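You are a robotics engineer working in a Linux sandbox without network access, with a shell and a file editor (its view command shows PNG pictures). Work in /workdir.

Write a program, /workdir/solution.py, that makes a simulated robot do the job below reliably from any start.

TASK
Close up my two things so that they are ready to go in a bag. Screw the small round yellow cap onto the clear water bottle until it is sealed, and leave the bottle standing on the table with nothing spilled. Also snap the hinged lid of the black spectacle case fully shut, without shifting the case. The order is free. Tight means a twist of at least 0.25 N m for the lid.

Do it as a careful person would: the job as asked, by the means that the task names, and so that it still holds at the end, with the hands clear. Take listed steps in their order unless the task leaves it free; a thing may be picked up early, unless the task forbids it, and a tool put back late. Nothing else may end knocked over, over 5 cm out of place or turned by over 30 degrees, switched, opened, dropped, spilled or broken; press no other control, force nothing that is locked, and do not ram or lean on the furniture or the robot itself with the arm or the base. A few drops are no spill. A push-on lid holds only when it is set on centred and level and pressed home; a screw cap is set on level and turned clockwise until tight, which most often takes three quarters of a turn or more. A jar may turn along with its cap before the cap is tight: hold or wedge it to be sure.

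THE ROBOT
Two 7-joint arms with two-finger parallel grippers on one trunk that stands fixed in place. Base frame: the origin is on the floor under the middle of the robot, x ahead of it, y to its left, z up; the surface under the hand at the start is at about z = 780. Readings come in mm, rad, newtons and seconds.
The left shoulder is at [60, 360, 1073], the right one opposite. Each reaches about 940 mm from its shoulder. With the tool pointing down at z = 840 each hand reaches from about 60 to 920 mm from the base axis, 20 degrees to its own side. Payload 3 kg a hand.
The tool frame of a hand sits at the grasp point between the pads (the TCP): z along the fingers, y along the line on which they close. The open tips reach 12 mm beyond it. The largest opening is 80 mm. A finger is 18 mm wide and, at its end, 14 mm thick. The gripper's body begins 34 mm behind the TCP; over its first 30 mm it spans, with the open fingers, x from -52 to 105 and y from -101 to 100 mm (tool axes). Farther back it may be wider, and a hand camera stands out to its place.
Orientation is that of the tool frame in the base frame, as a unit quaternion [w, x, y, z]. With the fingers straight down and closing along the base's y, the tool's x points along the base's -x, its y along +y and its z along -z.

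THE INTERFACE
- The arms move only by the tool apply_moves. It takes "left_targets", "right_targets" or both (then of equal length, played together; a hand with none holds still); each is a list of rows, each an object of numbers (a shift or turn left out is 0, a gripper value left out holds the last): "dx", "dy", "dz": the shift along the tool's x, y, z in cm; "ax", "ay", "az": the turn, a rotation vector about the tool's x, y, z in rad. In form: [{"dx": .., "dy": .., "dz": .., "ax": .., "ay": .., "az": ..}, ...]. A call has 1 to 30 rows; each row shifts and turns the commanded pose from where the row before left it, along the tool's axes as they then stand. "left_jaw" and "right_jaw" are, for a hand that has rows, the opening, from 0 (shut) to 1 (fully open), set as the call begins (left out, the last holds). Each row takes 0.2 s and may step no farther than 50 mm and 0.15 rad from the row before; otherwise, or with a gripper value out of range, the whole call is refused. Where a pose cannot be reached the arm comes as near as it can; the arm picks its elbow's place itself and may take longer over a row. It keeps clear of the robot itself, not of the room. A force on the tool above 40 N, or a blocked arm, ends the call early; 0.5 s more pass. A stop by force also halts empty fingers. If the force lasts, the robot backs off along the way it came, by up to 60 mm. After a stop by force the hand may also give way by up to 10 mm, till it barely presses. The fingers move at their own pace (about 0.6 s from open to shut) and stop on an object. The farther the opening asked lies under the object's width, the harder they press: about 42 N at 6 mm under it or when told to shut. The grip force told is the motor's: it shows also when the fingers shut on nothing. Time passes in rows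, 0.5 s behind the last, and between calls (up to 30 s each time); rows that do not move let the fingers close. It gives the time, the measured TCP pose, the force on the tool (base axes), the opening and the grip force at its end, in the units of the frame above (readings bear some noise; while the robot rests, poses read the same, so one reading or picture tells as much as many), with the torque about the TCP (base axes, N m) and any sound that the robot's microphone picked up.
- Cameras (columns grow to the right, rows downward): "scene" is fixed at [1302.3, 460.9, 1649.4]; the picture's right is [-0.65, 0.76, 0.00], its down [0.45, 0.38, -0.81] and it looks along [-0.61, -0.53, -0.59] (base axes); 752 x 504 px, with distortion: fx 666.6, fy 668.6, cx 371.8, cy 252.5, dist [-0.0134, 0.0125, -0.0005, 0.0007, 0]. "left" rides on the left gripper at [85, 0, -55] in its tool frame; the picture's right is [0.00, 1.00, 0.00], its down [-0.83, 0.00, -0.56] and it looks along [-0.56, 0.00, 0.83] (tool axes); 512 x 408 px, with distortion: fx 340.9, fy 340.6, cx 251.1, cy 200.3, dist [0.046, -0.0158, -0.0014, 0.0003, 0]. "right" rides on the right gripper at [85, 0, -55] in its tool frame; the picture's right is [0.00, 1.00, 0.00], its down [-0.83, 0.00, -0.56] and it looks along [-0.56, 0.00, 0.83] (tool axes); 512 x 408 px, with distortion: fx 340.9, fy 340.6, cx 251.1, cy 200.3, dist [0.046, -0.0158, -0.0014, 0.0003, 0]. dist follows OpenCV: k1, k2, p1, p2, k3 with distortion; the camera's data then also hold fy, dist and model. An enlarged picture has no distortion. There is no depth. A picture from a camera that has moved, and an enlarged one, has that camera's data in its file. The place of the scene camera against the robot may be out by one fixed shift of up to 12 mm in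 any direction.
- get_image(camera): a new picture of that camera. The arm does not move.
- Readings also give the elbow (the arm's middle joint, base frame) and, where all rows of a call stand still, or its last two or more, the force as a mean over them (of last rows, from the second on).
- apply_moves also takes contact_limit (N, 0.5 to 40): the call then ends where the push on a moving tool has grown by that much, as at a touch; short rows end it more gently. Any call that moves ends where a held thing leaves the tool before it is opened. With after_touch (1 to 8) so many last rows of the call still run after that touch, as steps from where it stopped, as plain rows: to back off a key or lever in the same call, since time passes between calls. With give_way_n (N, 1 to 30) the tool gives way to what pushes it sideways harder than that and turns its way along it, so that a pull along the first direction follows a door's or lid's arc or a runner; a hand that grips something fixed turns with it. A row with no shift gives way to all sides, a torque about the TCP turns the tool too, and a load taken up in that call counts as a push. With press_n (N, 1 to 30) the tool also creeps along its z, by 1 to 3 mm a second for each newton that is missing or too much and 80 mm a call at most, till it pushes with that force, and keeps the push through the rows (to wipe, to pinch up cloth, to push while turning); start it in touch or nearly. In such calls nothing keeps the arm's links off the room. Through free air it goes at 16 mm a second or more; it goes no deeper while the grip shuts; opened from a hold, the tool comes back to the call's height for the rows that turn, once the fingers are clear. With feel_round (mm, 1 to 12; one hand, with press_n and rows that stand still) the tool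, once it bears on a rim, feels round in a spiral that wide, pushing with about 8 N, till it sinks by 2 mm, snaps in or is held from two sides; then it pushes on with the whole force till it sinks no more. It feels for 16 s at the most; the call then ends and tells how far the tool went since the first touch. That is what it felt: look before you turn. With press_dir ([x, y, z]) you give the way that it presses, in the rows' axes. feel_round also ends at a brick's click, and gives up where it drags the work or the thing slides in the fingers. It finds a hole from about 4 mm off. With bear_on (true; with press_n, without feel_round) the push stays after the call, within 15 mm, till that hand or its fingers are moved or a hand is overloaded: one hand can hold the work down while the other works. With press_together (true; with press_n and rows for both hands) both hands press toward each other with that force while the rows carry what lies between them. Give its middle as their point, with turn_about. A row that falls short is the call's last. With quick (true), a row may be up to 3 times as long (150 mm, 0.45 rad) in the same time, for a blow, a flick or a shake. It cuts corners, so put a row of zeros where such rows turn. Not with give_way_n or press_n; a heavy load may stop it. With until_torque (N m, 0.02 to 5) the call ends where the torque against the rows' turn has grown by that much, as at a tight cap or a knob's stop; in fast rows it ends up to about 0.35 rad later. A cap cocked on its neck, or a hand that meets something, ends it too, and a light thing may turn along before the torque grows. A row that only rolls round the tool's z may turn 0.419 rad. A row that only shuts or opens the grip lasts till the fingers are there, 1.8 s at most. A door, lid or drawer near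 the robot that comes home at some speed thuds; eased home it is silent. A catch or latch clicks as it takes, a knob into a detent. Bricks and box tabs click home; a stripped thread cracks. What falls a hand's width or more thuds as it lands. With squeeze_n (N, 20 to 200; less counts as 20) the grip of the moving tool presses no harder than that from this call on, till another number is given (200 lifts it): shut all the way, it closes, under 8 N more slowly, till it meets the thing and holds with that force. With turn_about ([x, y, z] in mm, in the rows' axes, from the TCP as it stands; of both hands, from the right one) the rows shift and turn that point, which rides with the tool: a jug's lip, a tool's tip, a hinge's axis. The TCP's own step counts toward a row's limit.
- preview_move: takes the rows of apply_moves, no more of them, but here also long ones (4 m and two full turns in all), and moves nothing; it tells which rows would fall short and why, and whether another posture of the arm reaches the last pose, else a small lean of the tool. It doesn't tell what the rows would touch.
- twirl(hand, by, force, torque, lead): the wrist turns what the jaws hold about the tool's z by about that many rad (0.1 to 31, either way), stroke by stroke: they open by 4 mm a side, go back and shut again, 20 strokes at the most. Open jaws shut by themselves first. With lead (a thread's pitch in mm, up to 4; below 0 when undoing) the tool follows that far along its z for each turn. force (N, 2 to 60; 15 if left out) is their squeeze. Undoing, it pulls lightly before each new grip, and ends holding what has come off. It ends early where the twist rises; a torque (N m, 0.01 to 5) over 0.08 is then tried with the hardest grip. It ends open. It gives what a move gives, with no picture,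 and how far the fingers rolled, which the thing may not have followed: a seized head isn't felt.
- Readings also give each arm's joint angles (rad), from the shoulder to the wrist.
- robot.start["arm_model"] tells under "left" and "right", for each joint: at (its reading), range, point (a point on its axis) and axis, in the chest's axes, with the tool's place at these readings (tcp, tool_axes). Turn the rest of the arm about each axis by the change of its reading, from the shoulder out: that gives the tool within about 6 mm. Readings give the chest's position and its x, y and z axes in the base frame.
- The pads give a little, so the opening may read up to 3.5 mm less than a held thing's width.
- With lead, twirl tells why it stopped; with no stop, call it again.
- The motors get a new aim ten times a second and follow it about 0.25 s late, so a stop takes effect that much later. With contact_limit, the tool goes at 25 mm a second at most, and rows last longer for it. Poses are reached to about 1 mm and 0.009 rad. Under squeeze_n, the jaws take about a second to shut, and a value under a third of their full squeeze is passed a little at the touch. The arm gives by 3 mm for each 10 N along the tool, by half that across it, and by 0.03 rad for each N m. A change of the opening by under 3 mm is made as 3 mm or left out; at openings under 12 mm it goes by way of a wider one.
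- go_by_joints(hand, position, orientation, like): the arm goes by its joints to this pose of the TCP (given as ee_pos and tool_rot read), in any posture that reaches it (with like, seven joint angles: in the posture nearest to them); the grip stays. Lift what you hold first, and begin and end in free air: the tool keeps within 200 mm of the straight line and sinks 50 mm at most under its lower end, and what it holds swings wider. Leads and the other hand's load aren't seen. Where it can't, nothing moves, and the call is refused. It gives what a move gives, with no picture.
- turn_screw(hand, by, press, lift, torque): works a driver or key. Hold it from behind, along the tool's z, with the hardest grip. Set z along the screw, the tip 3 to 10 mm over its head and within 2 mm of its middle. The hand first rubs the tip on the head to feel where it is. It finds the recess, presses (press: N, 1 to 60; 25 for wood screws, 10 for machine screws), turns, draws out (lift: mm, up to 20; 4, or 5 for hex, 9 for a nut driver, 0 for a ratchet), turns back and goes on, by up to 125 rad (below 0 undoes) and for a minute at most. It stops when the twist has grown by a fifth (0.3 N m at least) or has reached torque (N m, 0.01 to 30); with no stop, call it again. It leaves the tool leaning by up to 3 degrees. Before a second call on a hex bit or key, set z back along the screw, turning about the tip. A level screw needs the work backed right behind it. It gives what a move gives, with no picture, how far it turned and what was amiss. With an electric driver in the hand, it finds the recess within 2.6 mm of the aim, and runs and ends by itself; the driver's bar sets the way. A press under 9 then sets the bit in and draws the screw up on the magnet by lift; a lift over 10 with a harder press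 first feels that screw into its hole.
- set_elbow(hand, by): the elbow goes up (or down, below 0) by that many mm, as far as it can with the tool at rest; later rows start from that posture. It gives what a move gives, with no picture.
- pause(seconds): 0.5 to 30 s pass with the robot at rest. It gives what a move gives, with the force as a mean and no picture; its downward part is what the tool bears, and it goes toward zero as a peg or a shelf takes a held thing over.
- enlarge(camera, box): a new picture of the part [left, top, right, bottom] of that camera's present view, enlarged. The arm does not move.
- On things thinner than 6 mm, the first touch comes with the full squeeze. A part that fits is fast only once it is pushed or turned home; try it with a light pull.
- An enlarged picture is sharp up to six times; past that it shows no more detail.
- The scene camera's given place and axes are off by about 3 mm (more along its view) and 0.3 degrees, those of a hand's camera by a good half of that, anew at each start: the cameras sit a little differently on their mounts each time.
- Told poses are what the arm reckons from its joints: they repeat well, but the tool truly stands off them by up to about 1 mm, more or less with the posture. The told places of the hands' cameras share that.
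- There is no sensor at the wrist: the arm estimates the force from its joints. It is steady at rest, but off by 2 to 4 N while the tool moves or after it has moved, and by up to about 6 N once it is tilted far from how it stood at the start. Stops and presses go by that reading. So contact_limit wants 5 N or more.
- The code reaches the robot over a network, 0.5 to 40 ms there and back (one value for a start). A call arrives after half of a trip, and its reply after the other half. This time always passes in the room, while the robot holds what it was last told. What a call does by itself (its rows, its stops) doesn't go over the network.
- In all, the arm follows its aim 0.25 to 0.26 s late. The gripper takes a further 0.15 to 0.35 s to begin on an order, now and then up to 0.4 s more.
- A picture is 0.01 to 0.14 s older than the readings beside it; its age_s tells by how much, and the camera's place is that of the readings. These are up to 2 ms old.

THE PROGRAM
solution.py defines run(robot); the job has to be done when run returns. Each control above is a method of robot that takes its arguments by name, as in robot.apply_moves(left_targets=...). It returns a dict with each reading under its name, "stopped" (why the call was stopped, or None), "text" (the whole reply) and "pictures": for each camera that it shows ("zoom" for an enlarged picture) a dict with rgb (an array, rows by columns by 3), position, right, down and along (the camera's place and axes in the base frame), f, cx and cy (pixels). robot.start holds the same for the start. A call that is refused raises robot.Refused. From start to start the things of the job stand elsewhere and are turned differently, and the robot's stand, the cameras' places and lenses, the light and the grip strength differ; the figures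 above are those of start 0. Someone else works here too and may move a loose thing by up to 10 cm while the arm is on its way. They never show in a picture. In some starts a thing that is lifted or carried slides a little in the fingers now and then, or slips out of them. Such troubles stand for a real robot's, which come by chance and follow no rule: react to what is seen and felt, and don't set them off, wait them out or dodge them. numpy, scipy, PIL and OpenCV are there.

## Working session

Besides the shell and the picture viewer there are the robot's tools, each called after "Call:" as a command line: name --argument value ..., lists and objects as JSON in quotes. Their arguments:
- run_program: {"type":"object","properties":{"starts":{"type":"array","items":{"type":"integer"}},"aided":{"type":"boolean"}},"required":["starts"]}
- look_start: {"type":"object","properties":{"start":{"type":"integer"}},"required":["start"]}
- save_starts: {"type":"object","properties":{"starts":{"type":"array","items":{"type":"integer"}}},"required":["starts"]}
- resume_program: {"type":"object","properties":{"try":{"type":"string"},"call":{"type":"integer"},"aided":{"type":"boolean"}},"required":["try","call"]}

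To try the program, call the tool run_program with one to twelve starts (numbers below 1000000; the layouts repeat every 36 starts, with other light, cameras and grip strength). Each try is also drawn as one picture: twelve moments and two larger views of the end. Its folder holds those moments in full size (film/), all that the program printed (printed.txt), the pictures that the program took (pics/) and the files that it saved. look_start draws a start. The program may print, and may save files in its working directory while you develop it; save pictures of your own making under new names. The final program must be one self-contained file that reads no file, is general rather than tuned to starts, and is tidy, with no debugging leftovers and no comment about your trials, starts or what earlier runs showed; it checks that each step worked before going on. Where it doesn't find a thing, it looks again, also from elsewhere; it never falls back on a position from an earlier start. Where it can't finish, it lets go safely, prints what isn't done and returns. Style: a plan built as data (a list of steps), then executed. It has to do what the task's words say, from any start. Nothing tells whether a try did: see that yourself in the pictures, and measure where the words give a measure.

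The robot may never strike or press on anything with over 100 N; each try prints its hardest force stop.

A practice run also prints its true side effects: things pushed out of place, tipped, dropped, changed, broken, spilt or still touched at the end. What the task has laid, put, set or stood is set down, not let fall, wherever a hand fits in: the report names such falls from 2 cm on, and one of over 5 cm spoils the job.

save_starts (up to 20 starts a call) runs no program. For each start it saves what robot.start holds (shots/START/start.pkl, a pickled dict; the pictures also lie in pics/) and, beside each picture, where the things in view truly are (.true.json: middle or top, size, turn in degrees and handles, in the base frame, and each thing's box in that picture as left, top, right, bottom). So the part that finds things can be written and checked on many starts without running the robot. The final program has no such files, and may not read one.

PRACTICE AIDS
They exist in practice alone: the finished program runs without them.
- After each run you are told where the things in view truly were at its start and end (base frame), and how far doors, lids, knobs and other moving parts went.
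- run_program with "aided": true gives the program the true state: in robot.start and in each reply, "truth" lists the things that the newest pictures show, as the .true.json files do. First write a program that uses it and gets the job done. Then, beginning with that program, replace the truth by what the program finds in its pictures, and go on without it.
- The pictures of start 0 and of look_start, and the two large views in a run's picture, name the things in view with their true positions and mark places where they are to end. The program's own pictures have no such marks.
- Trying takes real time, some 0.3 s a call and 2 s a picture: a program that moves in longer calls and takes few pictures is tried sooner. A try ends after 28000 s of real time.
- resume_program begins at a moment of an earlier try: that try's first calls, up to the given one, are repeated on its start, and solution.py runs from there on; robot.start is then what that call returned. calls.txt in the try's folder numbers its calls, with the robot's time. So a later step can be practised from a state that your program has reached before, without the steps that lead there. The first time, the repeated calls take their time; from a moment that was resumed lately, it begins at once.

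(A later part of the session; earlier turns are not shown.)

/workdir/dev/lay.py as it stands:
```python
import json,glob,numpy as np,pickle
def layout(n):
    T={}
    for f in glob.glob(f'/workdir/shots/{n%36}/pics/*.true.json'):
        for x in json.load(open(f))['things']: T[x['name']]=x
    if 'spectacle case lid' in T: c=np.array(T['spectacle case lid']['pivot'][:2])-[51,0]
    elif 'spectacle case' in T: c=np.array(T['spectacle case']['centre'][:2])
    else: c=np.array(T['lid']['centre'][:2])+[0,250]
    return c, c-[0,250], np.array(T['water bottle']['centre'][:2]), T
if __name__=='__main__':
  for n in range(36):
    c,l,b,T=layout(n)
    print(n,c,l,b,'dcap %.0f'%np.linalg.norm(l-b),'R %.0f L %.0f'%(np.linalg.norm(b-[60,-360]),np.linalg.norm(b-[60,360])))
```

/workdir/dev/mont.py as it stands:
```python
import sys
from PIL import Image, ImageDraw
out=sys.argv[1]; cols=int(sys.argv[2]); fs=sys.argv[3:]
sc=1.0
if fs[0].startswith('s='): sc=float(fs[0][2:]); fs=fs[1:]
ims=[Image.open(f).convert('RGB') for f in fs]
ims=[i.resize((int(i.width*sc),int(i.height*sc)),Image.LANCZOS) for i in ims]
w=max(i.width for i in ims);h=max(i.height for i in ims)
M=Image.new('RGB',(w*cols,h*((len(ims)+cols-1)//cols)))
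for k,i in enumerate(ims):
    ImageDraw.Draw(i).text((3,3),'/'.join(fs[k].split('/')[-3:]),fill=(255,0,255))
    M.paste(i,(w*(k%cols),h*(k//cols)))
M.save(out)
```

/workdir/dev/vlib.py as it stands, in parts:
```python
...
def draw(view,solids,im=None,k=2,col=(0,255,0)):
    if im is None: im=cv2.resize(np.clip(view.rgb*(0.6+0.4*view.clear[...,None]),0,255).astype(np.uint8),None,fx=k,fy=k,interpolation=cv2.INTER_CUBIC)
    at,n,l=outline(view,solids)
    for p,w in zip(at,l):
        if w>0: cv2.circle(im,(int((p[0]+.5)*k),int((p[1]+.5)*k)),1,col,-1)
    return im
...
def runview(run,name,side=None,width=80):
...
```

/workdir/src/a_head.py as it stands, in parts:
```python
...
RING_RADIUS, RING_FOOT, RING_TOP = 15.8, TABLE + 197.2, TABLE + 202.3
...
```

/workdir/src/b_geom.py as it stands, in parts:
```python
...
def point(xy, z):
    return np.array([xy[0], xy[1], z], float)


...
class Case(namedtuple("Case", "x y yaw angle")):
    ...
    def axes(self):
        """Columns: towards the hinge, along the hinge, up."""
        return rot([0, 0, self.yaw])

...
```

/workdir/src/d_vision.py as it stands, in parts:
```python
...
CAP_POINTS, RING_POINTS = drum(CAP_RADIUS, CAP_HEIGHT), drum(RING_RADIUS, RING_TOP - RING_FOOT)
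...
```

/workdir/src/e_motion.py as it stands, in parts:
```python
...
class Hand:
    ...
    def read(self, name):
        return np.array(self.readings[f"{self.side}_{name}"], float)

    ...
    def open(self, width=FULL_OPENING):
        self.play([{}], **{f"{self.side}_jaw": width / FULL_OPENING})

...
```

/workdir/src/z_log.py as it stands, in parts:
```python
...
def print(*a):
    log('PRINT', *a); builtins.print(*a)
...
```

```bash
cd /workdir && cat src/c_kin.py src/e_motion.py src/f_routes.py
```

```text
# ---------------------------------------------------------------- kinematics

class Arm:
    """Kinematics of one arm, and a set of balls that encloses it."""

    def __init__(self, side, start):
        model = start["arm_model"][side]
        self.low, self.high = np.array(model["range"], float).T
        points = np.array(model["point"], float) + start["chest position"]
        axes = np.array([unit(a) for a in model["axis"]])
        tcp = np.array(model["tcp"], float) + start["chest position"]
        frame = Rotation.from_matrix(np.array(model["tool_axes"]).T).as_matrix()
        for j, reading in enumerate(model["at"]):       # turn back to all-zero readings
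            back, about = rot(-reading * axes[j]), points[j].copy()
            points[j + 1:] = (points[j + 1:] - about) @ back.T + about
            axes[j + 1:] = axes[j + 1:] @ back.T
            tcp, frame = back @ (tcp - about) + about, back @ frame
        self.points, self.axes, self.tcp, self.frame = points, axes, tcp, frame
        self.shoulder = points[0]
        self.skew = np.array([np.cross(np.eye(3), a) for a in axes])
        self.skew2 = self.skew @ self.skew
        links, hand = np.array(LINK_BALLS, float), np.array(HAND_BALLS, float)
        inward = np.array([1.0, -np.sign(self.shoulder[1]), 1.0])
        self.ball_link = [b[0] for b in LINK_BALLS] + [6] * len(hand)
        self.ball_at = np.vstack([links[:, 1:4] * inward + self.shoulder, hand[:, :3] @ frame.T + tcp])
        self.ball_radius = np.concatenate([links[:, 4], hand[:, 3]])

    def links(self, q):
        """Rotation and shift of each link, for joint angles of shape (n, 7)."""
        turn = np.eye(3) + np.sin(q)[..., None, None] * self.skew + (1 - np.cos(q))[..., None, None] * self.skew2
        shift = self.points - (turn @ self.points[..., None])[..., 0]
        for j in range(1, 7):
            shift[:, j] = (turn[:, j - 1] @ shift[:, j, :, None])[..., 0] + shift[:, j - 1]
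            turn[:, j] = turn[:, j - 1] @ turn[:, j]
        return turn, shift

    def balls(self, q):
        turn, shift = self.links(q)
        return (turn[:, self.ball_link] @ self.ball_at[..., None])[..., 0] + shift[:, self.ball_link]

    def shapes(self, q):
        return [ball(*b) for b in zip(self.balls(q[None])[0], self.ball_radius)]

    def clearance(self, q, shapes):
        """How far the arm keeps from the shapes and the table, for each posture."""
        centres = self.balls(q)
        gaps = np.minimum(distance_to(shapes, centres), centres[..., 2] - TABLE)
        return (gaps - self.ball_radius).min(axis=1)

    def solve(self, q, p, R, rounds):
        """Least-motion inverse kinematics from the postures q; also tells which arrive."""
        q = np.array(q, float)
        p, R = np.broadcast_to(p, (len(q), 3)), np.broadcast_to(R, (len(q), 3, 3))
        busy = np.arange(len(q))
        for _ in range(rounds):
            turn, shift = self.links(q[busy])
            at = turn[:, 6] @ self.tcp + shift[:, 6]
            twist = rotvec(R[busy] @ (turn[:, 6] @ self.frame).transpose(0, 2, 1))
            miss = np.concatenate([(p[busy] - at) / 300, twist], 1)
            size = np.linalg.norm(miss, axis=1)
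            axes = (turn @ self.axes[..., None])[..., 0]
            points = (turn @ self.points[..., None])[..., 0] + shift
            J = np.concatenate([np.cross(axes, at[:, None] - points) / 300, axes], 2)
            damped = J.transpose(0, 2, 1) @ J + (1e-3 + 0.05 * size ** 2)[:, None, None] * np.eye(6)
            step = (J @ np.linalg.solve(damped, miss[..., None]))[..., 0]
            q[busy] = np.clip(q[busy] + step, self.low + JOINT_MARGIN / 2, self.high - JOINT_MARGIN / 2)
            busy = busy[size > 3e-3]
            if not len(busy):
                break
        good = (self.slack(q) > JOINT_MARGIN) & (q[:, 3] > STRAIGHT_ELBOW)
        good[busy] = False
        return q, good

    def slack(self, q):
        return np.minimum(q - self.low, self.high - q).min(axis=1)


# A way for one hand: its cost and its poses, of which the first is in free air.
Route = namedtuple("Route", "cost poses")
Planned = namedtuple("Planned", "cost route posture final_posture")

# postures from which the search sets out: elbow up, in or out, with the wrist straight or turned over
UPRIGHT_SEEDS = [(0.3 - 0.7 * swing, 0.4, swing, 1.7, 0.0, 1.0, roll)
                 for swing in (-0.6, 0.0, 0.6) for roll in (-2.6, -0.8, 1.0)]
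OVERTURNED_SEEDS = [(0.4 - 0.7 * swing, 0.5, swing, 2.0, wrist, 1.2, roll)
                    for swing in (-0.6, 0.0, 0.6) for wrist in (-2.1, 2.1) for roll in (-1.0, 0.3)]


def plan(arm, routes, shapes, seeds=UPRIGHT_SEEDS, now=None, least=6.0):
    """The best route and the posture to begin it in, or None. With now, the way there counts too."""
    if not routes:
        return None
    ways = [r.poses[:1] + [m for a, b in zip(r.poses, r.poses[1:]) for m in between(a, b, 45, 0.4)] for r in routes]
    which = np.repeat(np.arange(len(routes)), len(seeds))
    q = first = np.tile(np.array(seeds, float), (len(routes), 1))
    gap, slack = np.full(len(q), 1e3), np.full(len(q), 1e3)
    for k in range(max(map(len, ways))):
        p, R = (np.array([way[min(k, len(way) - 1)][i] for way in ways])[which] for i in (0, 1))
        q, good = arm.solve(q, p, R, 12 if k else 40)
        first = first if k else q
        gap, slack = np.minimum(gap, arm.clearance(q, shapes)), np.minimum(slack, arm.slack(q))
        good &= gap > least
        if not good.any():
            return None
        which, q, first, gap, slack = (a[good] for a in (which, q, first, gap, slack))
    cost = (np.array([r.cost for r in routes])[which] + np.maximum(0, 40 - gap) / 12
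            + 5 * np.maximum(0, 0.4 - slack) + 0.3 * np.abs(first[:, 2]))
    if now is not None:
        cost += 0.08 * np.abs(first - now).sum(axis=1)
    for i in np.argsort(cost)[:40]:
        if now is not None:
            on_the_way = arm.clearance(np.linspace(now, first[i], 16), shapes)
            if on_the_way.min() < min(25.0, on_the_way[0] - 3, on_the_way[-1] - 3):
                continue
        return Planned(cost[i], routes[which[i]], first[i], q[i])
    return None


# ---------------------------------------------------------------- the hands

class Hand:
    """One arm of the robot: its readings, the pose it was last told, and its moves."""

    def __init__(self, side, robot, readings):
        self.side, self.robot, self.readings = side, robot, readings
        self.arm = Arm(side, robot.start)
        self.aim = self.pose
        self.heard = ""

    def read(self, name):
        return np.array(self.readings[f"{self.side}_{name}"], float)

    @property
    def pose(self):
        return self.read("ee_pos"), Rotation.from_quat(np.roll(self.read("tool_rot"), -1)).as_matrix()

    @property
    def posture(self):
        return self.read("joint angles")

    @property
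    def width(self):
        return float(self.read("width"))

    @property
    def downward(self):
        """Straight down, in the tool's axes."""
        return (-UP @ self.aim[1]).tolist()

    def call(self, name, **arguments):
        try:
            reply = getattr(self.robot, name)(**arguments)
        except self.robot.Refused as refusal:
            raise Setback(f"{name} was refused: {refusal}") from refusal
        self.readings.update(reply)
        self.heard += "".join(line for line in reply["text"].splitlines() if "heard" in line)
        return reply

    def play(self, rows, **options):
        reply = self.call("apply_moves", **{f"{self.side}_targets": rows}, **options)
        if reply["stopped"] or "press_n" in options:
            self.aim = self.pose
        return reply["stopped"]

    def attempt(self, poses, step=35.0, turn=0.12, **options):
        """Goes through the poses in straight lines; returns why it was stopped, if it was."""
        way = [self.aim]
        for pose in poses:
            way += between(way[-1], pose, step, turn)
        for i in range(0, len(way) - 1, 30):
            part = way[i:i + 31]
            rows = [dict(zip(("dx", "dy", "dz", "ax", "ay", "az"),
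                             map(float, [*(a[1].T @ (b[0] - a[0]) / 10), *rotvec(a[1].T @ b[1])])))
                    for a, b in zip(part, part[1:])]
            self.aim = part[-1]
            stopped = self.play(rows, **options)
            if stopped:
                return stopped
        return None

    def move(self, poses, **options):
        stopped = self.attempt(poses, **options)
        if not stopped and np.linalg.norm(self.pose[0] - self.aim[0]) > 7:
            self.aim, stopped = self.pose, "it fell short"
        if stopped:
            raise Setback(f"the {self.side} hand was stopped: {stopped}")

    def open(self, width=FULL_OPENING):
        self.play([{}], **{f"{self.side}_jaw": width / FULL_OPENING})

    def grip(self, force):
        self.play([{}], **{f"{self.side}_jaw": 0.0}, squeeze_n=force)
        return self.width

    def swing(self, pose, posture):
        """Goes by the joints, through free air."""
        quaternion = np.roll(Rotation.from_matrix(pose[1]).as_quat(), 1)
        reply = self.call("go_by_joints", hand=self.side, position=pose[0].tolist(),
                          orientation=quaternion.tolist(), like=posture.tolist())
        self.aim = self.pose
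        if reply["stopped"]:
            raise Setback(f"the {self.side} arm was stopped: {reply['stopped']}")

    def twirl(self, by, twist):
        """Screws on what lies between the fingers; tells whether the twist rose to that many N m."""
        self.play([{}], squeeze_n=200)
        reply = self.call("twirl", hand=self.side, by=by, force=20, torque=twist, lead=CAP_PITCH)
        self.aim = self.pose
        return "torque asked for" in reply["text"]


# ---------------------------------------------------------------- routes: the ways to do each thing

BACK_OFF = 55.0                             # how far a hand comes and goes along its fingers
NECK_GRIP, CAPPED_GRIP = RING_TOP, RING_TOP + 6       # heights at which the bottle is carried
CARRY_LIFT, CARRY_REACH = 8.0, 925.0
BODY_GRIP, BODY_SHORT = TABLE + 97, 5.0     # height of the hold on the bottle, and TCP short of its axis
TIP_OVER_TABLE = 2.2
SCREW_GRIP = 13.6                           # the TCP over the lower edge of the cap that it turns
LID_LOW = 66 * DEG                          # from here on the lid can be pressed down from above


def way_in(pose):
    return [raised(backed(pose, BACK_OFF)), backed(pose, BACK_OFF), pose]


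def way_out(pose):
    return way_in(pose)[1::-1]


def tip_depth(R):
    """How far the fingertips reach below the TCP."""
    return FINGERTIP * -R[2, 2] + FINGER_HALF_WIDTH * abs(R[2, 0])


def leaning_tools(arm, place, tilts, turns):
    """(cost, rotation) of tools that close level: upright all round, or leaning away from the shoulder."""
    out = bearing(arm.shoulder, place)
    tools = [(abs(turn) / 200, tool(out + turn * DEG)) for turn in range(-180, 180, 30)]
    for tilt in tilts:
        tools += [(0.3 + tilt / 15 + abs(turn) / 60 + roll / 4, tool(out + turn * DEG, tilt * DEG, roll))
                  for turn in turns for roll in (0.0, math.pi)]
    return tools


def carry_routes(arm, path, height):
    """Onto the bottle's neck, along the path just off the table without turning it, down, and away."""
    routes = []
    for cost, R in leaning_tools(arm, path[0], (10, 20, 30, 38, 46), (-30, 0, 30)):
        put = (point(path[-1], height), R)
        carry = [(point(xy, height + CARRY_LIFT), R) for xy in path]
        routes.append(Route(cost, [*way_in((point(path[0], height), R)), *carry, put, *way_out(put)]))
    return routes


def cap_grip(cap, R):
    """Astride the cap, with the fingertips just off the table."""
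    return point(cap - 0.5 * FINGERTIP * R[:2, 2], TABLE + TIP_OVER_TABLE + tip_depth(R)), R


def cap_routes(arm, cap, bottle):
    """Onto the cap, back up, and over to above the bottle's mouth with the cap kept level."""
    routes = []
    turn = rot((bearing(arm.shoulder, bottle) - bearing(arm.shoulder, cap)) * UP)
    for cost, R in leaning_tools(arm, cap, (6, 12, 20, 28, 36), (-45, -20, 0, 20, 45)):
        grip = cap_grip(cap, R)
        place, turned = cap_grip(bottle, turn @ R)
        over = (place + (MOUTH + 15 - TABLE) * UP, turned)
        routes.append(Route(cost, [*way_in(grip), *way_out(grip), raised(over), over]))
    return routes


def hold_grip(bottle, R):
    return backed((point(bottle, BODY_GRIP), R), BODY_SHORT)


def hold_route(bottle, R):
    """Down beside the bottle and up to it; its last part, where the hand closes in, isn't listed."""
    grip = hold_grip(bottle, R)
    return Route(0.0, [*way_in(grip)[:2], backed(grip, 25)])


HOLD_TOOLS = [tool(yaw * DEG, math.pi / 2, math.pi) for yaw in range(-120, 31, 15)]     # level, camera on top


def screw_route(arm, bottle):
    """Upright onto the seated cap, with room to turn both ways."""
    out = bearing(arm.shoulder, bottle)
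    turns = [(point(bottle, CAP_SEATED + SCREW_GRIP), tool(out + turn * DEG)) for turn in (45, -45, 45, 135)]
    return Route(0.0, way_in(turns[0]) + turns[1:])


def swing_route(case, goal, roll, along, lead):
    """Astride the lid's wall, round its hinge to the goal, and off it. Far out, the hand leads the lid a little."""
    side = np.array([[0, 0, 1], [roll, 0, 0], [0, roll, 0]], float)
    stages = [Case(*values) for values in np.linspace(case._replace(angle=case.angle - lead), goal, 10)]
    arc = [(stage.on_lid(*LID_PINCH, along), stage.lid_axes(stage.angle - LID_PINCH_SLOPE) @ side) for stage in stages]
    wall = case.on_lid(*LID_PINCH, along)
    grip = (point((wall + arc[0][0]) / 2, wall[2]), arc[0][1])
    cost = lead / (3 * DEG) + abs(along) / 40 + max(0.0, goal.angle - 54 * DEG) / (6 * DEG)
    return Route(cost, [*way_in(grip), *arc, *way_out(arc[-1])])


def swing_routes(case, place):
    """Ways to bring the lid low and leave the case at this place."""
    goals = [Case(place.x, place.y, case.yaw, min(case.angle, end * DEG)) for end in (54, 60)]
    return [swing_route(case, goal, roll, along, lead * DEG) for goal in goals for roll in (1, -1)
            for along in (0, 25, -25) for lead in (0, 3, 6, 9, 12, 16, 22, 30) if case.angle - lead * DEG >= goal.angle]


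def press_routes(arm, case):
    """Shut fingertips on the lid's crest, round the hinge with it all the way down."""
    tools = [(0.0, tool(case.yaw + turn * DEG)) for turn in (90, -90)]
    tools += [(1 + cost, R) for cost, R in leaning_tools(arm, case, (8, 16, 24, 32), (0,))]
    tips = [case.on_lid(*LID_CREST, angle=angle) + (2 + 4.5 * angle) * case.axes[:, 0]
            for angle in np.linspace(case.angle + 6 * DEG, 0, 14)]
    routes = []
    for cost, R in tools:
        arc = [(point(tip - FINGERTIP * R[:, 2], tip[2] + tip_depth(R)), R) for tip in tips]
        routes.append(Route(cost, [*way_in(arc[0]), *arc[1:]]))
    return routes


# ---------------------------------------------------------------- the desk top

class DeskTop:
    """A map of the bare wood, on which the bottle may stand or be carried."""

    CELL = 4.0

    def __init__(self):
        self.grid = desk_grid(self.CELL, TABLE)
        self.bare, self.covered = np.zeros((2, *self.grid.shape[:2]), bool)

    def update(self, views, solids):
        """Takes over what the views show beside these solids."""
        shown, covered = np.zeros_like(self.bare), np.zeros_like(self.bare)
        for view in views:
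            pixels = view.project(self.grid)
            clear = view.sample(cv2.erode(view.without(solids).clear, np.ones((7, 7))), pixels) > 0.9
            shown |= clear
            covered |= clear & (view.sample(view.maps["wood"], pixels) < 0.5)
        _, patches, stats, _ = cv2.connectedComponentsWithStats(covered.astype(np.uint8))
        covered &= stats[patches, cv2.CC_STAT_AREA] > 5
        self.bare, self.covered = np.where(shown, [~covered, covered], [self.bare, self.covered])

    def distance(self, xy):
        return np.hypot(self.grid[..., 0] - xy[0], self.grid[..., 1] - xy[1])

    def free(self, xy, radius):
        """Takes the desk under a thing of this radius as bare, and what the thing hides close by."""
        distance = self.distance(xy)
        self.bare |= (distance < radius + 12) | ((distance < 2.6 * radius) & ~self.covered)

    def clutter(self, xy):
        """Low shapes on what lies on the desk near this place."""
        covered = np.maximum.accumulate(self.bare, axis=0) & self.covered & (self.distance(xy) < 240)
        return [ball(place, 26) for place in self.grid[::7, ::7][covered[::7, ::7]]]

    def room(self, shapes):
        """For each cell, how far it is from the desk's edge, from other things and from the shapes."""
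        room = cv2.distanceTransform(np.pad(self.bare, 1).astype(np.uint8), cv2.DIST_L2, 5)[1:-1, 1:-1] * self.CELL
        return np.minimum.reduce([room] + [distance_to(shapes, self.grid + z * UP) for z in range(10, 130, 20)])

    def paths(self, start, room, allowed):
        """The cost of carrying the bottle to each cell, and a function that gives the path there."""
        cells = np.arange(room.size).reshape(room.shape)
        first = int(np.argmin(self.distance(start)))
        allowed = allowed & (room >= min(BOTTLE_RADIUS + 5, room.flat[first] - 1))
        toll = (1 + (np.maximum(0, BOTTLE_RADIUS + 35 - room) / 8) ** 2).ravel()
        edges = []
        for step in ((0, 1), (1, 0), (1, 1), (1, -1), (1, 2), (2, 1), (1, -2), (2, -1)):
            both = allowed & np.roll(allowed, step, (0, 1))
            a, b = cells[both], np.roll(cells, step, (0, 1))[both]
            edges.append((self.CELL * math.hypot(*step) * (toll[a] + toll[b]) / 2, a, b))
        weight, a, b = map(np.concatenate, zip(*edges))
        cost, before = dijkstra(csr_matrix((weight, (a, b)), (room.size, room.size)), False, first, True)

        def path_to(cell):
            chain = [cell]
            while chain[-1] != first:
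                chain.append(before[chain[-1]])
            places = self.grid.reshape(-1, 3)[:, :2]
            return [np.array(start), *places[chain[-5:1:-4]], places[cell]]
        return cost.reshape(room.shape), path_to
```

```bash
cd /workdir && cat src/z_log.py build.sh dev/lg.sh dev/sub.py dev/vlib.py
```

```text
# ---------------------------------------------------------------- DEV
import builtins, pickle
np.set_printoptions(precision=1, suppress=True, linewidth=200)
_log = open('log.txt', 'w')
def log(*a):
    _log.write(' '.join(str(x) for x in a) + '\n'); _log.flush()
def print(*a):
    log('PRINT', *a); builtins.print(*a)
def things(reply):
    t = reply.get('truth') or []
    return {x['name']: x for x in (t.get('things', []) if isinstance(t, dict) else t)}
def extra(reply):
    return [l for l in reply['text'].split('\n') if l and not l.startswith(('left_', 'right_', 'chest', 'right joints', 'left joints', 'time_s'))]
_call = Hand.call
def _logged(self, name, **kw):
    try: r = _call(self, name, **kw)
    except Setback as e:
        log('  !!', e); raise
    log('  %6.1f' % r['time_s'], self.side[0], name, {k: (len(v) if 'targets' in k else v) for k, v in kw.items() if k not in ('position', 'orientation', 'like', 'hand')},
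        'tcp', self.pose[0], 'w', self.width, 'F', self.read('ft_force'), 'q', np.round(self.posture, 2).tolist(), *extra(r))
    return r
Hand.call = _logged
import time as _time, traceback
def _truth(reply):
    T = things(reply); o = []
    for n, k in (('water bottle', 'B'), ('lid', 'cap'), ('spectacle case', 'case'), ('spectacle case lid', 'L')):
        if n in T: o.append('%s %s' % (k, [T[n][a] for a in ('centre', 'yaw', 'tilt', 'now') if a in T[n]]))
    return ' '.join(o)
_look = Job.look
def _l(self, *a):
    t = _time.process_time(); r = _look(self, *a)
    log('  LOOK', a, 'missing', r[1], 'case', self.case and np.array(self.case) / [1, 1, DEG, DEG], 'bottle', self.bottle, 'capz', self.cap_height and round(self.cap_height, 2), 'cap', self.cap, 'cpu %.1f' % (_time.process_time() - t))
    return r
Job.look = _l
_elook = Eyes.look
def _el(self, hand):
    r = self.robot.get_image(camera=hand.side)
    if r.get('truth'): log('     truth', hand.side[0], _truth(r))
    return self.develop(hand, r['pictures'][hand.side])
Eyes.look = _el
def _wrap(step):
    def act(job):
        log('STEP', step.words); t = _time.process_time()
        try: step.act(job)
        finally: log('  cpu %.1f' % (_time.process_time() - t))
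    return step._replace(act=act)
PLAN = [_wrap(s) for s in PLAN]
#!/bin/bash
# build.sh [dev] [extra.py]
cd /workdir
cat src/[a-y]_*.py > solution.py
if [ "$1" = dev ]; then cat src/z_log.py >> solution.py; fi
if [ -n "$2" ]; then cat $2 >> solution.py; fi
python -m py_compile solution.py
#!/bin/bash
# lg.sh run 'pattern' nlines
grep -m1 -A${3:-30} "$2" /workdir/runs/$1/log.txt | grep -v "truth r" | sed -e "s/'left_targets'/rows/; s/'right_targets'/rows/; s/ q \[[^]]*\]//; s/'press_dir': \[[^]]*\]//; s/apply_moves/mv/; s/  */ /g" | cut -c1-${4:-230}
def sub(p,*pairs):
    s=open(p).read()
    for a,b in pairs:
        assert a in s,(p,a)
        s=s.replace(a,b)
    open(p,'w').write(s)
import sys,pickle,time,json,glob; sys.path.insert(0,'/workdir/dev')
from lay import layout
from util import load
from PIL import Image
for f in ['a_head','b_geom','c_kin','d_vision']: exec(open(f'/workdir/src/{f}.py').read())
np.set_printoptions(precision=1, suppress=True, linewidth=200)
def draw(view,solids,im=None,k=2,col=(0,255,0)):
    if im is None: im=cv2.resize(np.clip(view.rgb*(0.6+0.4*view.clear[...,None]),0,255).astype(np.uint8),None,fx=k,fy=k,interpolation=cv2.INTER_CUBIC)
    at,n,l=outline(view,solids)
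    for p,w in zip(at,l):
        if w>0: cv2.circle(im,(int((p[0]+.5)*k),int((p[1]+.5)*k)),1,col,-1)
    return im
def start_views(n,cal=True):
    s=pickle.load(open(f'/workdir/shots/{n}/start.pkl','rb')); V=[];E=[]
    for h in ('left','right'):
        pose=(np.array(s[h+'_ee_pos']),Rotation.from_quat(np.roll(s[h+'_tool_rot'],-1)).as_matrix())
        p=s['pictures'][h]; g=white_balance(p); e=mount_error(View(p,g),pose,s[h+'_width']); E.append(e)
        V.append(View(p,g,pose[1]@e*cal,finger_screens(pose,80)))
    return V,E
def runview(run,name,side=None,width=80):
    side=side or name.split('_')[1]
    d=f'/workdir/runs/{run}/pics/'
    f0=glob.glob(d+f'000_{side}.png') or sorted(glob.glob(d+f'*_{side}.png'))
    g=white_balance(load(f0[0])); p=load(d+name+'.png')
    scr=[]
    if 'zoom' not in name:
        A=np.array([p['right'],p['down'],p['along']]).T; C=np.array([[0,1,0],unit([-.83,0,-.56]),unit([-.56,0,.83])]).T
        R=A@C.T; scr=finger_screens((p['position']-R@[85,0,-55],R),width)
    return View(p,g,0,scr)
```

```bash
cd /workdir && ls runs/ | tail -5; ls runs/021_start17/pics | tr '\n' ' '; python dev/mont.py /tmp/m.png 2 runs/021_start17/pics/070_left.png runs/021_start17/pics/071_right.png; ./dev/lg.sh 021_start17 "STEP hold" 20
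```

```text
020_start0
020_start12
020_start17
021_start16
021_start17
000_left.json 000_left.png 000_right.json 000_right.png 000_scene.json 000_scene.png 003_left.json 003_left.png 004_right.json 004_right.png 005_zoom.json 005_zoom.png 006_zoom.json 006_zoom.png 010_left.json 010_left.png 011_right.json 011_right.png 012_zoom.json 012_zoom.png 013_zoom.json 013_zoom.png 025_left.json 025_left.png 026_right.json 026_right.png 027_zoom.json 027_zoom.png 033_left.json 033_left.png 034_right.json 034_right.png 035_zoom.json 035_zoom.png 037_zoom.json 037_zoom.png 048_left.json 048_left.png 049_right.json 049_right.png 053_left.json 053_left.png 054_right.json 054_right.png 055_zoom.json 055_zoom.png 056_zoom.json 056_zoom.png 065_left.json 065_left.png 066_right.json 066_right.png 070_left.json 070_left.png 071_right.json 071_right.png 072_zoom.json 072_zoom.png 073_zoom.json 073_zoom.png 074_zoom.json 074_zoom.png 075_zoom.json 075_zoom.png 076_zoom.json 076_zoom.png 077_zoom.json 077_zoom.png 078_zoom.json 078_zoom.png 079_zoom.json 079_zoom.png 080_zoom.json 080_zoom.png 081_zoom.json 081_zoom.png 082_zoom.json 082_zoom.png 083_zoom.json 083_zoom.png 084_zoom.json 084_zoom.png 085_zoom.json 085_zoom.png 086_zoom.json 086_zoom.png 087_zoom.json 087_zoom.png 089_left.json 089_left.png 090_right.json 090_right.png 091_zoom.json 091_zoom.png 092_zoom.json 092_zoom.png 097_left.json 097_left.png 098_right.json 098_right.png 099_zoom.json 099_zoom.png 100_zoom.json 100_zoom.png 101_zoom.json 101_zoom.png 102_zoom.json 102_zoom.png 103_zoom.json 103_zoom.png 104_zoom.json 104_zoom.png 105_zoom.json 105_zoom.png 106_zoom.json 106_zoom.png 107_zoom.json 107_zoom.png 108_zoom.json 108_zoom.png 110_left.json 110_left.png 111_right.json 111_right.png 112_zoom.json 112_zoom.png 113_zoom.json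 113_zoom.png 118_left.json 118_left.png 119_right.json 119_right.png 120_zoom.json 120_zoom.png 121_zoom.json 121_zoom.png 122_zoom.json 122_zoom.png 123_zoom.json 123_zoom.png 124_zoom.json 124_zoom.png 125_zoom.json 125_zoom.png 126_zoom.json 126_zoom.png 127_zoom.json 127_zoom.png 129_left.json 129_left.png 130_right.json 130_right.png 131_zoom.json 131_zoom.png 132_zoom.json 132_zoom.png 136_left.json 136_left.png 137_right.json 137_right.png 138_zoom.json 138_zoom.png 139_zoom.json 139_zoom.png 140_zoom.json 140_zoom.png 141_zoom.json 141_zoom.png 142_zoom.json 142_zoom.png 143_zoom.json 143_zoom.png 144_zoom.json 144_zoom.png 146_zoom.json 146_zoom.png 147_zoom.json 147_zoom.png 148_zoom.json 148_zoom.png 149_zoom.json 149_zoom.png 150_zoom.json 150_zoom.png 152_left.json 152_left.png 153_right.json 153_right.png 154_zoom.json 154_zoom.png 155_zoom.json 155_zoom.png 159_left.json 159_left.png 160_right.json 160_right.png 161_zoom.json 161_zoom.png 162_zoom.json 162_zoom.png 163_zoom.json 163_zoom.png 164_zoom.json 164_zoom.png 165_zoom.json 165_zoom.png 166_zoom.json 166_zoom.png 167_zoom.json 167_zoom.png 168_zoom.json 168_zoom.png 169_zoom.json 169_zoom.png 170_zoom.json 170_zoom.png 171_zoom.json 171_zoom.png 172_zoom.json 172_zoom.png 175_left.json 175_left.png 176_right.json 176_right.png 177_zoom.json 177_zoom.png 178_zoom.json 178_zoom.png 181_left.json 181_left.png 182_right.json 182_right.png 183_zoom.json 183_zoom.png 184_zoom.json 184_zoom.png 185_zoom.json 185_zoom.png 186_zoom.json 186_zoom.png 188_zoom.json 188_zoom.png 189_zoom.json 189_zoom.png 190_zoom.json 190_zoom.png 191_zoom.json 191_zoom.png 192_zoom.json 192_zoom.png 193_zoom.json 193_zoom.png 194_zoom.json 194_zoom.png 195_zoom.json 195_zoom.png 197_left.json 197_left.png 198_right.json 198_right.png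 199_zoom.json 199_zoom.png 200_zoom.json 200_zoom.png 201_left.json 201_left.png 202_right.json 202_right.png 203_zoom.json 203_zoom.png 204_zoom.json 204_zoom.png 208_left.json 208_left.png 209_right.json 209_right.png 210_zoom.json 210_zoom.png 211_zoom.json 211_zoom.png 222_left.json 222_left.png 223_right.json 223_right.png 224_zoom.json 224_zoom.png 227_left.json 227_left.png 228_right.json 228_right.png 229_zoom.json 229_zoom.png 230_zoom.json 230_zoom.png 232_left.json 232_left.png 233_right.json 233_right.png 234_zoom.json 234_zoom.png 235_zoom.json 235_zoom.png 238_left.json 238_left.png 239_right.json 239_right.png 240_zoom.json 240_zoom.png 241_zoom.json 241_zoom.png 252_left.json 252_left.png 253_right.json 253_right.png 254_zoom.json 254_zoom.png 257_left.json 257_left.png 258_right.json 258_right.png 259_zoom.json 259_zoom.png 260_zoom.json 260_zoom.png 264_left.json 264_left.png 265_right.json 265_right.png 266_zoom.json 266_zoom.png 267_zoom.json 267_zoom.png 277_left.json 277_left.png 278_right.json 278_right.png 279_zoom.json 279_zoom.png 282_left.json 282_left.png 283_right.json 283_right.png 284_zoom.json 284_zoom.png 285_zoom.json 285_zoom.png 287_left.json 287_left.png 288_right.json 288_right.png 289_zoom.json 289_zoom.png 290_zoom.json 290_zoom.png 293_left.json 293_left.png 294_right.json 294_right.png 295_zoom.json 295_zoom.png 296_zoom.json 296_zoom.png 306_left.json 306_left.png 307_right.json 307_right.png 308_zoom.json 308_zoom.png 311_left.json 311_left.png 312_right.json 312_right.png 313_zoom.json 313_zoom.png 314_zoom.json 314_zoom.png 318_left.json 318_left.png 319_right.json 319_right.png 320_zoom.json 320_zoom.png 321_zoom.json 321_zoom.png 331_left.json 331_left.png 332_right.json 332_right.png 333_zoom.json 333_zoom.png STEP hold the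 bottle
 78.8 l mv {rows: 1, 'left_jaw': 1.0} tcp [ 449.9 275.1 1300. ] w 80.1 F [-1.1 1.1 -1.4]
 82.4 l go_by_joints {} tcp [ 688.3 -157. 1067.5] w 80.1 F [-2.8 -0.3 2.1]
 truth l B [[748.0, -157.0, 886.0], -48.0, 0] cap [[790.0, -30.0, 786.0], -90.0, 0] L [[789.0, 219.0, 817.0], -0.0]
 LOOK ('bottle', 'case', 'cap') missing ['bottle', 'case', 'cap'] case [786.9 219.9 -0.1 -3. ] bottle [ 748.5 -156.7] capz None cap [789.7 -29.9] cpu 0.9
 cpu 1.4
PRINT Could not hold the bottle: the bottle is not to be seen.
STEP find the things
 86.9 l go_by_joints {} tcp [ 449.7 275.6 1300. ] w 80.1 F [-0.4 1.8 1.2]
 truth l B [[748.0, -157.0, 886.0], -48.0, 0] L [[789.0, 219.0, 817.0], -0.0]
 LOOK ('bottle', 'case', 'cap') missing [] case [ 787.4 219.7 -180.1 -1.3] bottle [ 748.1 -156.7] capz None cap [789.4 -30.1] cpu 1.4
 cpu 1.4
STEP make room to work
 cpu 0.5
STEP hold the bottle
 90.1 l mv {rows: 1, 'left_jaw': 1.0} tcp [ 450.1 275.5 1299.8] w 80.1 F [-0.1 0.9 1.1]
 93.7 l go_by_joints {} tcp [ 688.1 -156.9 1068.4] w 80.1 F [-3.4 -1.3 2.4]
 truth l B [[748.0, -157.0, 886.0], -48.0, 0] cap [[790.0, -30.0, 786.0], -90.0, 0] L [[789.0, 219.0, 817.0], -0.0]
```

View /tmp/m.png

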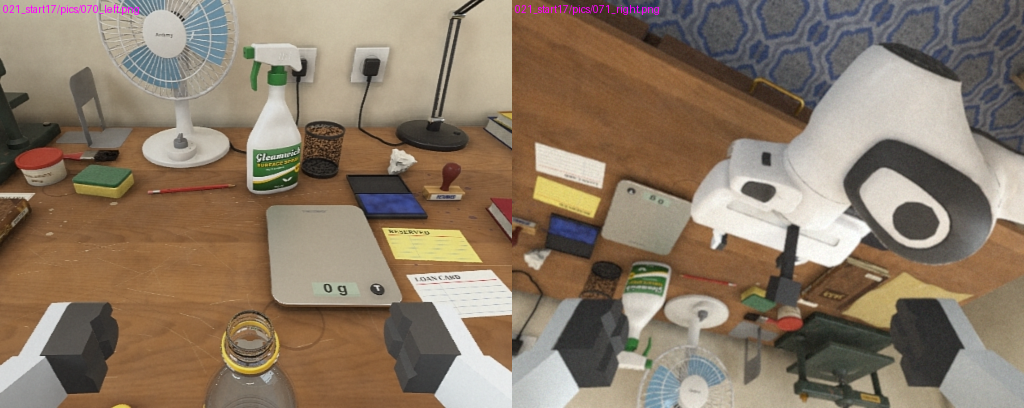

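```bash
cd /workdir && ./dev/lg.sh 021_start16 "STEP hold" 60 260; ls runs/021_start16/pics | grep png | tr '\n' ' '; cat dev/util.py | head -30
```

```text
STEP hold the bottle
 49.8 l mv {rows: 1, 'left_jaw': 1.0} tcp [ 449.8 274.8 1299.6] w 79.6 F [ 0.2 1.5 -0.5]
 53.7 l go_by_joints {} tcp [ 559.4 79.8 1067.7] w 79.6 F [-0.6 1.4 2.3]
 truth l B [[621.0, 82.0, 886.0], -86.0, 0] cap [[690.0, -27.0, 786.0], -90.0, 0] case [[691.0, 222.0, 790.0], -90.0, 0] L [[691.0, 222.0, 817.0], -0.0]
 LOOK ('bottle', 'case', 'cap') missing ['case'] case [690.8 223.1 0.2 0.9] bottle [621.9 83.6] capz None cap [688.3 -24.9] cpu 0.6
 56.4 l mv {rows: 7} tcp [562.3 83.5 878. ] w 79.6 F [-1.6 3.2 2.7]
 57.7 l mv {rows: 4} tcp [617.4 83.8 877.1] w 79.6 F [-0.2 2.2 1.9]
 59.6 l mv {rows: 1, 'left_jaw': 0.0, 'squeeze_n': 25} tcp [617.6 83.3 877.6] w 57.2 F [0.6 1.6 2.1]
 cpu 1.2
STEP take the cap
 60.8 r mv {rows: 1, 'right_jaw': 0.7} tcp [ 450.2 -275.1 1300. ] w 56.1 F [0.5 0.4 0.4]
 63.6 r go_by_joints {} tcp [ 688.4 -24.4 1067.3] w 56.1 F [ 0.3 -0.2 -0.2]
 truth l B [[621.0, 84.0, 887.0], -85.0, 0] cap [[690.0, -27.0, 786.0], -90.0, 0] case [[691.0, 222.0, 790.0], -90.0, 0] L [[691.0, 222.0, 817.0], -0.0]
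 LOOK ('cap', 'case') missing [] case [692.3 221.2 -0.7 4.1] bottle [621.9 83.6] capz None cap [689.7 -27.5] cpu 0.2
 66.1 r mv {rows: 8} tcp [689.9 -28.3 849.4] w 56.1 F [ 0.1 0.5 -0.4]
 67.8 r mv {rows: 5} tcp [690.2 -26.9 794.3] w 56.1 F [-0.3 -0.7 1. ]
 69.7 r mv {rows: 1, 'right_jaw': 0.0, 'squeeze_n': 25} tcp [690. -27. 794.2] w 30.6 F [ 0.1 -1. 0.3]
 cpu 0.6
STEP set the cap on the neck
 74.3 r mv {rows: 20} tcp [ 622.6 83.7 1022.5] w 30.6 F [ 1.1 -0.9 -0.2]
 75.7 r mv {rows: 4} tcp [ 620.4 87.2 1008. ] w 30.6 F [-0.1 0. 0.1]
 77.9 r mv {rows: 8, 'press_n': 8, } tcp [ 620.5 87.4 1007. ] w 30.6 F [-0.3 -0.9 7.4]
 82.9 r mv {rows: 3, 'press_n': 10, , 'feel_round': 5} tcp [ 620.7 83.9 1000.8] w 30.6 F [-0.5 1. 0.3] the right tool went since the first touch: [0.2, -3.7, -6.1] stopped in row 3 (right hand): it sank and bears again, or is held from two sides; the commanded
 83.8 r mv {rows: 1, 'right_jaw': 0.625} tcp [ 620.7 83.9 1000.7] w 49.5 F [-0.5 0.9 0. ]
 84.9 r mv {rows: 3} tcp [ 620.5 83.8 1068.5] w 49.5 F [ 0.3 -1. -0.5]
 truth l B [[621.0, 85.0, 887.0], -84.0, 0] cap [[621.0, 84.0, 993.0], -81.0, 0] case [[691.0, 222.0, 790.0], -90.0, 0] L [[691.0, 222.0, 817.0], -0.0]
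 LOOK ('bottle',) missing [] case [692.3 221.2 -0.7 4.1] bottle [619.5 86.5] capz 982.36 cap None cpu 0.2
 cpu 0.3
STEP screw the cap tight
 86.0 r mv {rows: 1, 'right_jaw': 0.625} tcp [ 620.5 83.7 1068.3] w 49.5 F [ 0.2 -1. -0.6]
 87.5 r go_by_joints {} tcp [ 619.7 86.6 1067.7] w 49.5 F [-0.9 0.2 -0.6]
 truth l B [[621.0, 85.0, 887.0], -84.0, 0] cap [[621.0, 84.0, 993.0], -81.0, 0] case [[691.0, 222.0, 790.0], -90.0, 0] L [[691.0, 222.0, 817.0], -0.0]
 LOOK ('bottle',) missing [] case [692.3 221.2 -0.7 4.1] bottle [620.4 87. ] capz 981.81 cap None cpu 0.2
 89.4 r mv {rows: 5} tcp [619.7 87.2 996. ] w 49.5 F [-1.3 0.6 0.4]
 90.1 r mv {rows: 1, 'squeeze_n': 200} tcp [619.7 87.2 996. ] w 49.5 F [-1.4 0.3 0.2]
 118.8 r twirl {'by': 8.0, 'force': 20, 'torque': 0.44, 'lead': 3.0} tcp [620.8 83.9 993.4] w 47.7 F [0. 0. 0.5] fingers rolled: 4.468 strokes: 4 stopped: the twist at the wrist rose to the torque asked for
 120.0 r mv {rows: 3} tcp [ 620.8 83.6 1067.7] w 47.7 F [ 0.6 0.5 -0.1]
 truth l B [[621.0, 85.0, 887.0], -84.0, 0] cap [[621.0, 84.0, 990.0], 11.0, 0] case [[691.0, 222.0, 790.0], -90.0, 0] L [[691.0, 222.0, 817.0], -0.0]
 LOOK ('bottle',) missing [] case [692.3 221.2 -0.7 4.1] bottle [621.7 86.2] capz 979.6 cap None cpu 0.2
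 cpu 0.5
STEP let go of the bottle
 121.4 r mv {rows: 1, 'right_jaw': 1.0} tcp [ 620.9 83.5 1067.9] w 79.6 F [ 0.5 0.3 -0.2]
 124.1 r go_by_joints {} tcp [ 449.9 -274.7 1299.8] w 79.6 F [ 0.5 -0.3 -1.7]
 125.2 l mv {rows: 1, 'left_jaw': 1.0} tcp [617.3 84.3 876.9] w 80.1 F [-1.2 2.1 1.2]
 127.3 l mv {rows: 8} tcp [ 562.7 86.5 1068.7] w 80.1 F [0.1 2.8 1.8]
 131.3 l go_by_joints {} tcp [ 450. 275.1 1299.7] w 80.1 F [-0.3 2.9 0.5]
 cpu 0.0
STEP check the result
 truth l B [[621.0, 85.0, 886.0], -84.0, 0] cap [[621.0, 85.0, 990.0], 11.0, 0] L [[691.0, 222.0, 817.0], -0.0]
 LOOK ('bottle', 'case', 'cap') missing [] case [ 690.6 223.1 -179.6 0.9] bottle [623.1 82.4] capz 980.78 cap None cpu 1.1
 cpu 1.1
PRINT The bottle is sealed and the case is shut.
000_left.png 000_right.png 000_scene.png 003_left.png 004_right.png 005_zoom.png 006_zoom.png 011_left.png 012_right.png 013_zoom.png 024_left.png 025_right.png 029_left.png 030_right.png 031_zoom.png 040_left.png 041_right.png 045_left.png 046_right.png 047_zoom.png 048_zoom.png 055_left.png 056_right.png 057_zoom.png 060_right.png 061_zoom.png 066_right.png 067_zoom.png 074_left.png 075_right.png 076_zoom.png 079_left.png 080_right.png 081_zoom.png 088_left.png 089_right.png 090_zoom.png 097_left.png 098_right.png 099_zoom.png import json, numpy as np, cv2
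from PIL import Image
def load(f):
    p=json.load(open(f.replace('.png','.json')))
    for k in ['position','right','down','along','dist']:
        if k in p: p[k]=np.array(p[k],float)
    p['rgb']=np.array(Image.open(f).convert('RGB')); return p
def project(pic,P):
    d=np.asarray(P,float)-pic['position']; z=d@pic['along']; x=d@pic['right']/z; y=d@pic['down']/z
    if 'dist' in pic:
        k1,k2,p1,p2,k3=pic['dist']; r=x*x+y*y; g=1+k1*r+k2*r*r+k3*r**3
        x,y=x*g+2*p1*x*y+p2*(r+2*x*x), y*g+p1*(r+2*y*y)+2*p2*x*y
    return np.stack([pic['cx']+pic['f']*x,pic['cy']+pic.get('fy',pic['f'])*y],-1)
def rectify(pic,o,ex,ey,w,h,s):
    X,Y=np.meshgrid(np.arange(int(w*s))/s,np.arange(int(h*s))/s)
    U=project(pic,np.array(o,float)+X[...,None]*np.array(ex)+Y[...,None]*np.array(ey)).astype(np.float32)
    return cv2.remap(pic['rgb'],U[...,0],U[...,1],cv2.INTER_CUBIC)
def grid(im,s,step,x0,y0,sx=1,sy=1):
    im=im.copy()
    for i in range(0,int(im.shape[1]/s)+1,step):
        im[::3,min(int(i*s),im.shape[1]-1)]=(0,255,255); cv2.putText(im,str(x0+sx*i),(int(i*s)+1,10),0,.35,(255,0,0))
    for i in range(0,int(im.shape[0]/s)+1,step):
        im[min(int(i*s),im.shape[0]-1),::3]=(0,255,255); cv2.putText(im,str(y0+sy*i),(0,int(i*s)-1),0,.35,(255,0,0))
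    return im
```

```bash
cd /workdir && cat > /tmp/v.py <<'E'
exec(open('/workdir/dev/vlib.py').read())
ims=[]
for name,xy,cz in (('067_zoom',(621,84.3),None),('076_zoom',(621,84.3),987.6),('090_zoom',(621,84.3),984.7),('047_zoom',(621,82),None)):
    v=runview('021_start16',name,'right' if name!='047_zoom' else 'left')
    print(name,v.position,v.axes[2],v.focal)
    im=draw(v,[RING_POINTS+point(xy,RING_FOOT+1)],k=1)
    if cz: im=draw(v,[CAP_POINTS+point(xy,cz)],im,k=1,col=(255,0,0))
    ims.append(im)
Image.fromarray(np.vstack([np.hstack(ims[:2]),np.hstack(ims[2:])])).save('/tmp/m.png')
E
python /tmp/v.py
```

```text
067_zoom [ 674.8   16.5 1077.4] [-0.3  0.4 -0.8] [681.4 681.4]
076_zoom [ 672.2   16.4 1123.5] [-0.3  0.4 -0.8] [971.4 971.4]
090_zoom [ 552.5   31.8 1122.3] [ 0.4  0.3 -0.8] [967.5 967.5]
047_zoom [ 504.8   80.7 1153.7] [ 0.8  0.  -0.6] [1152.6 1152.6]
```

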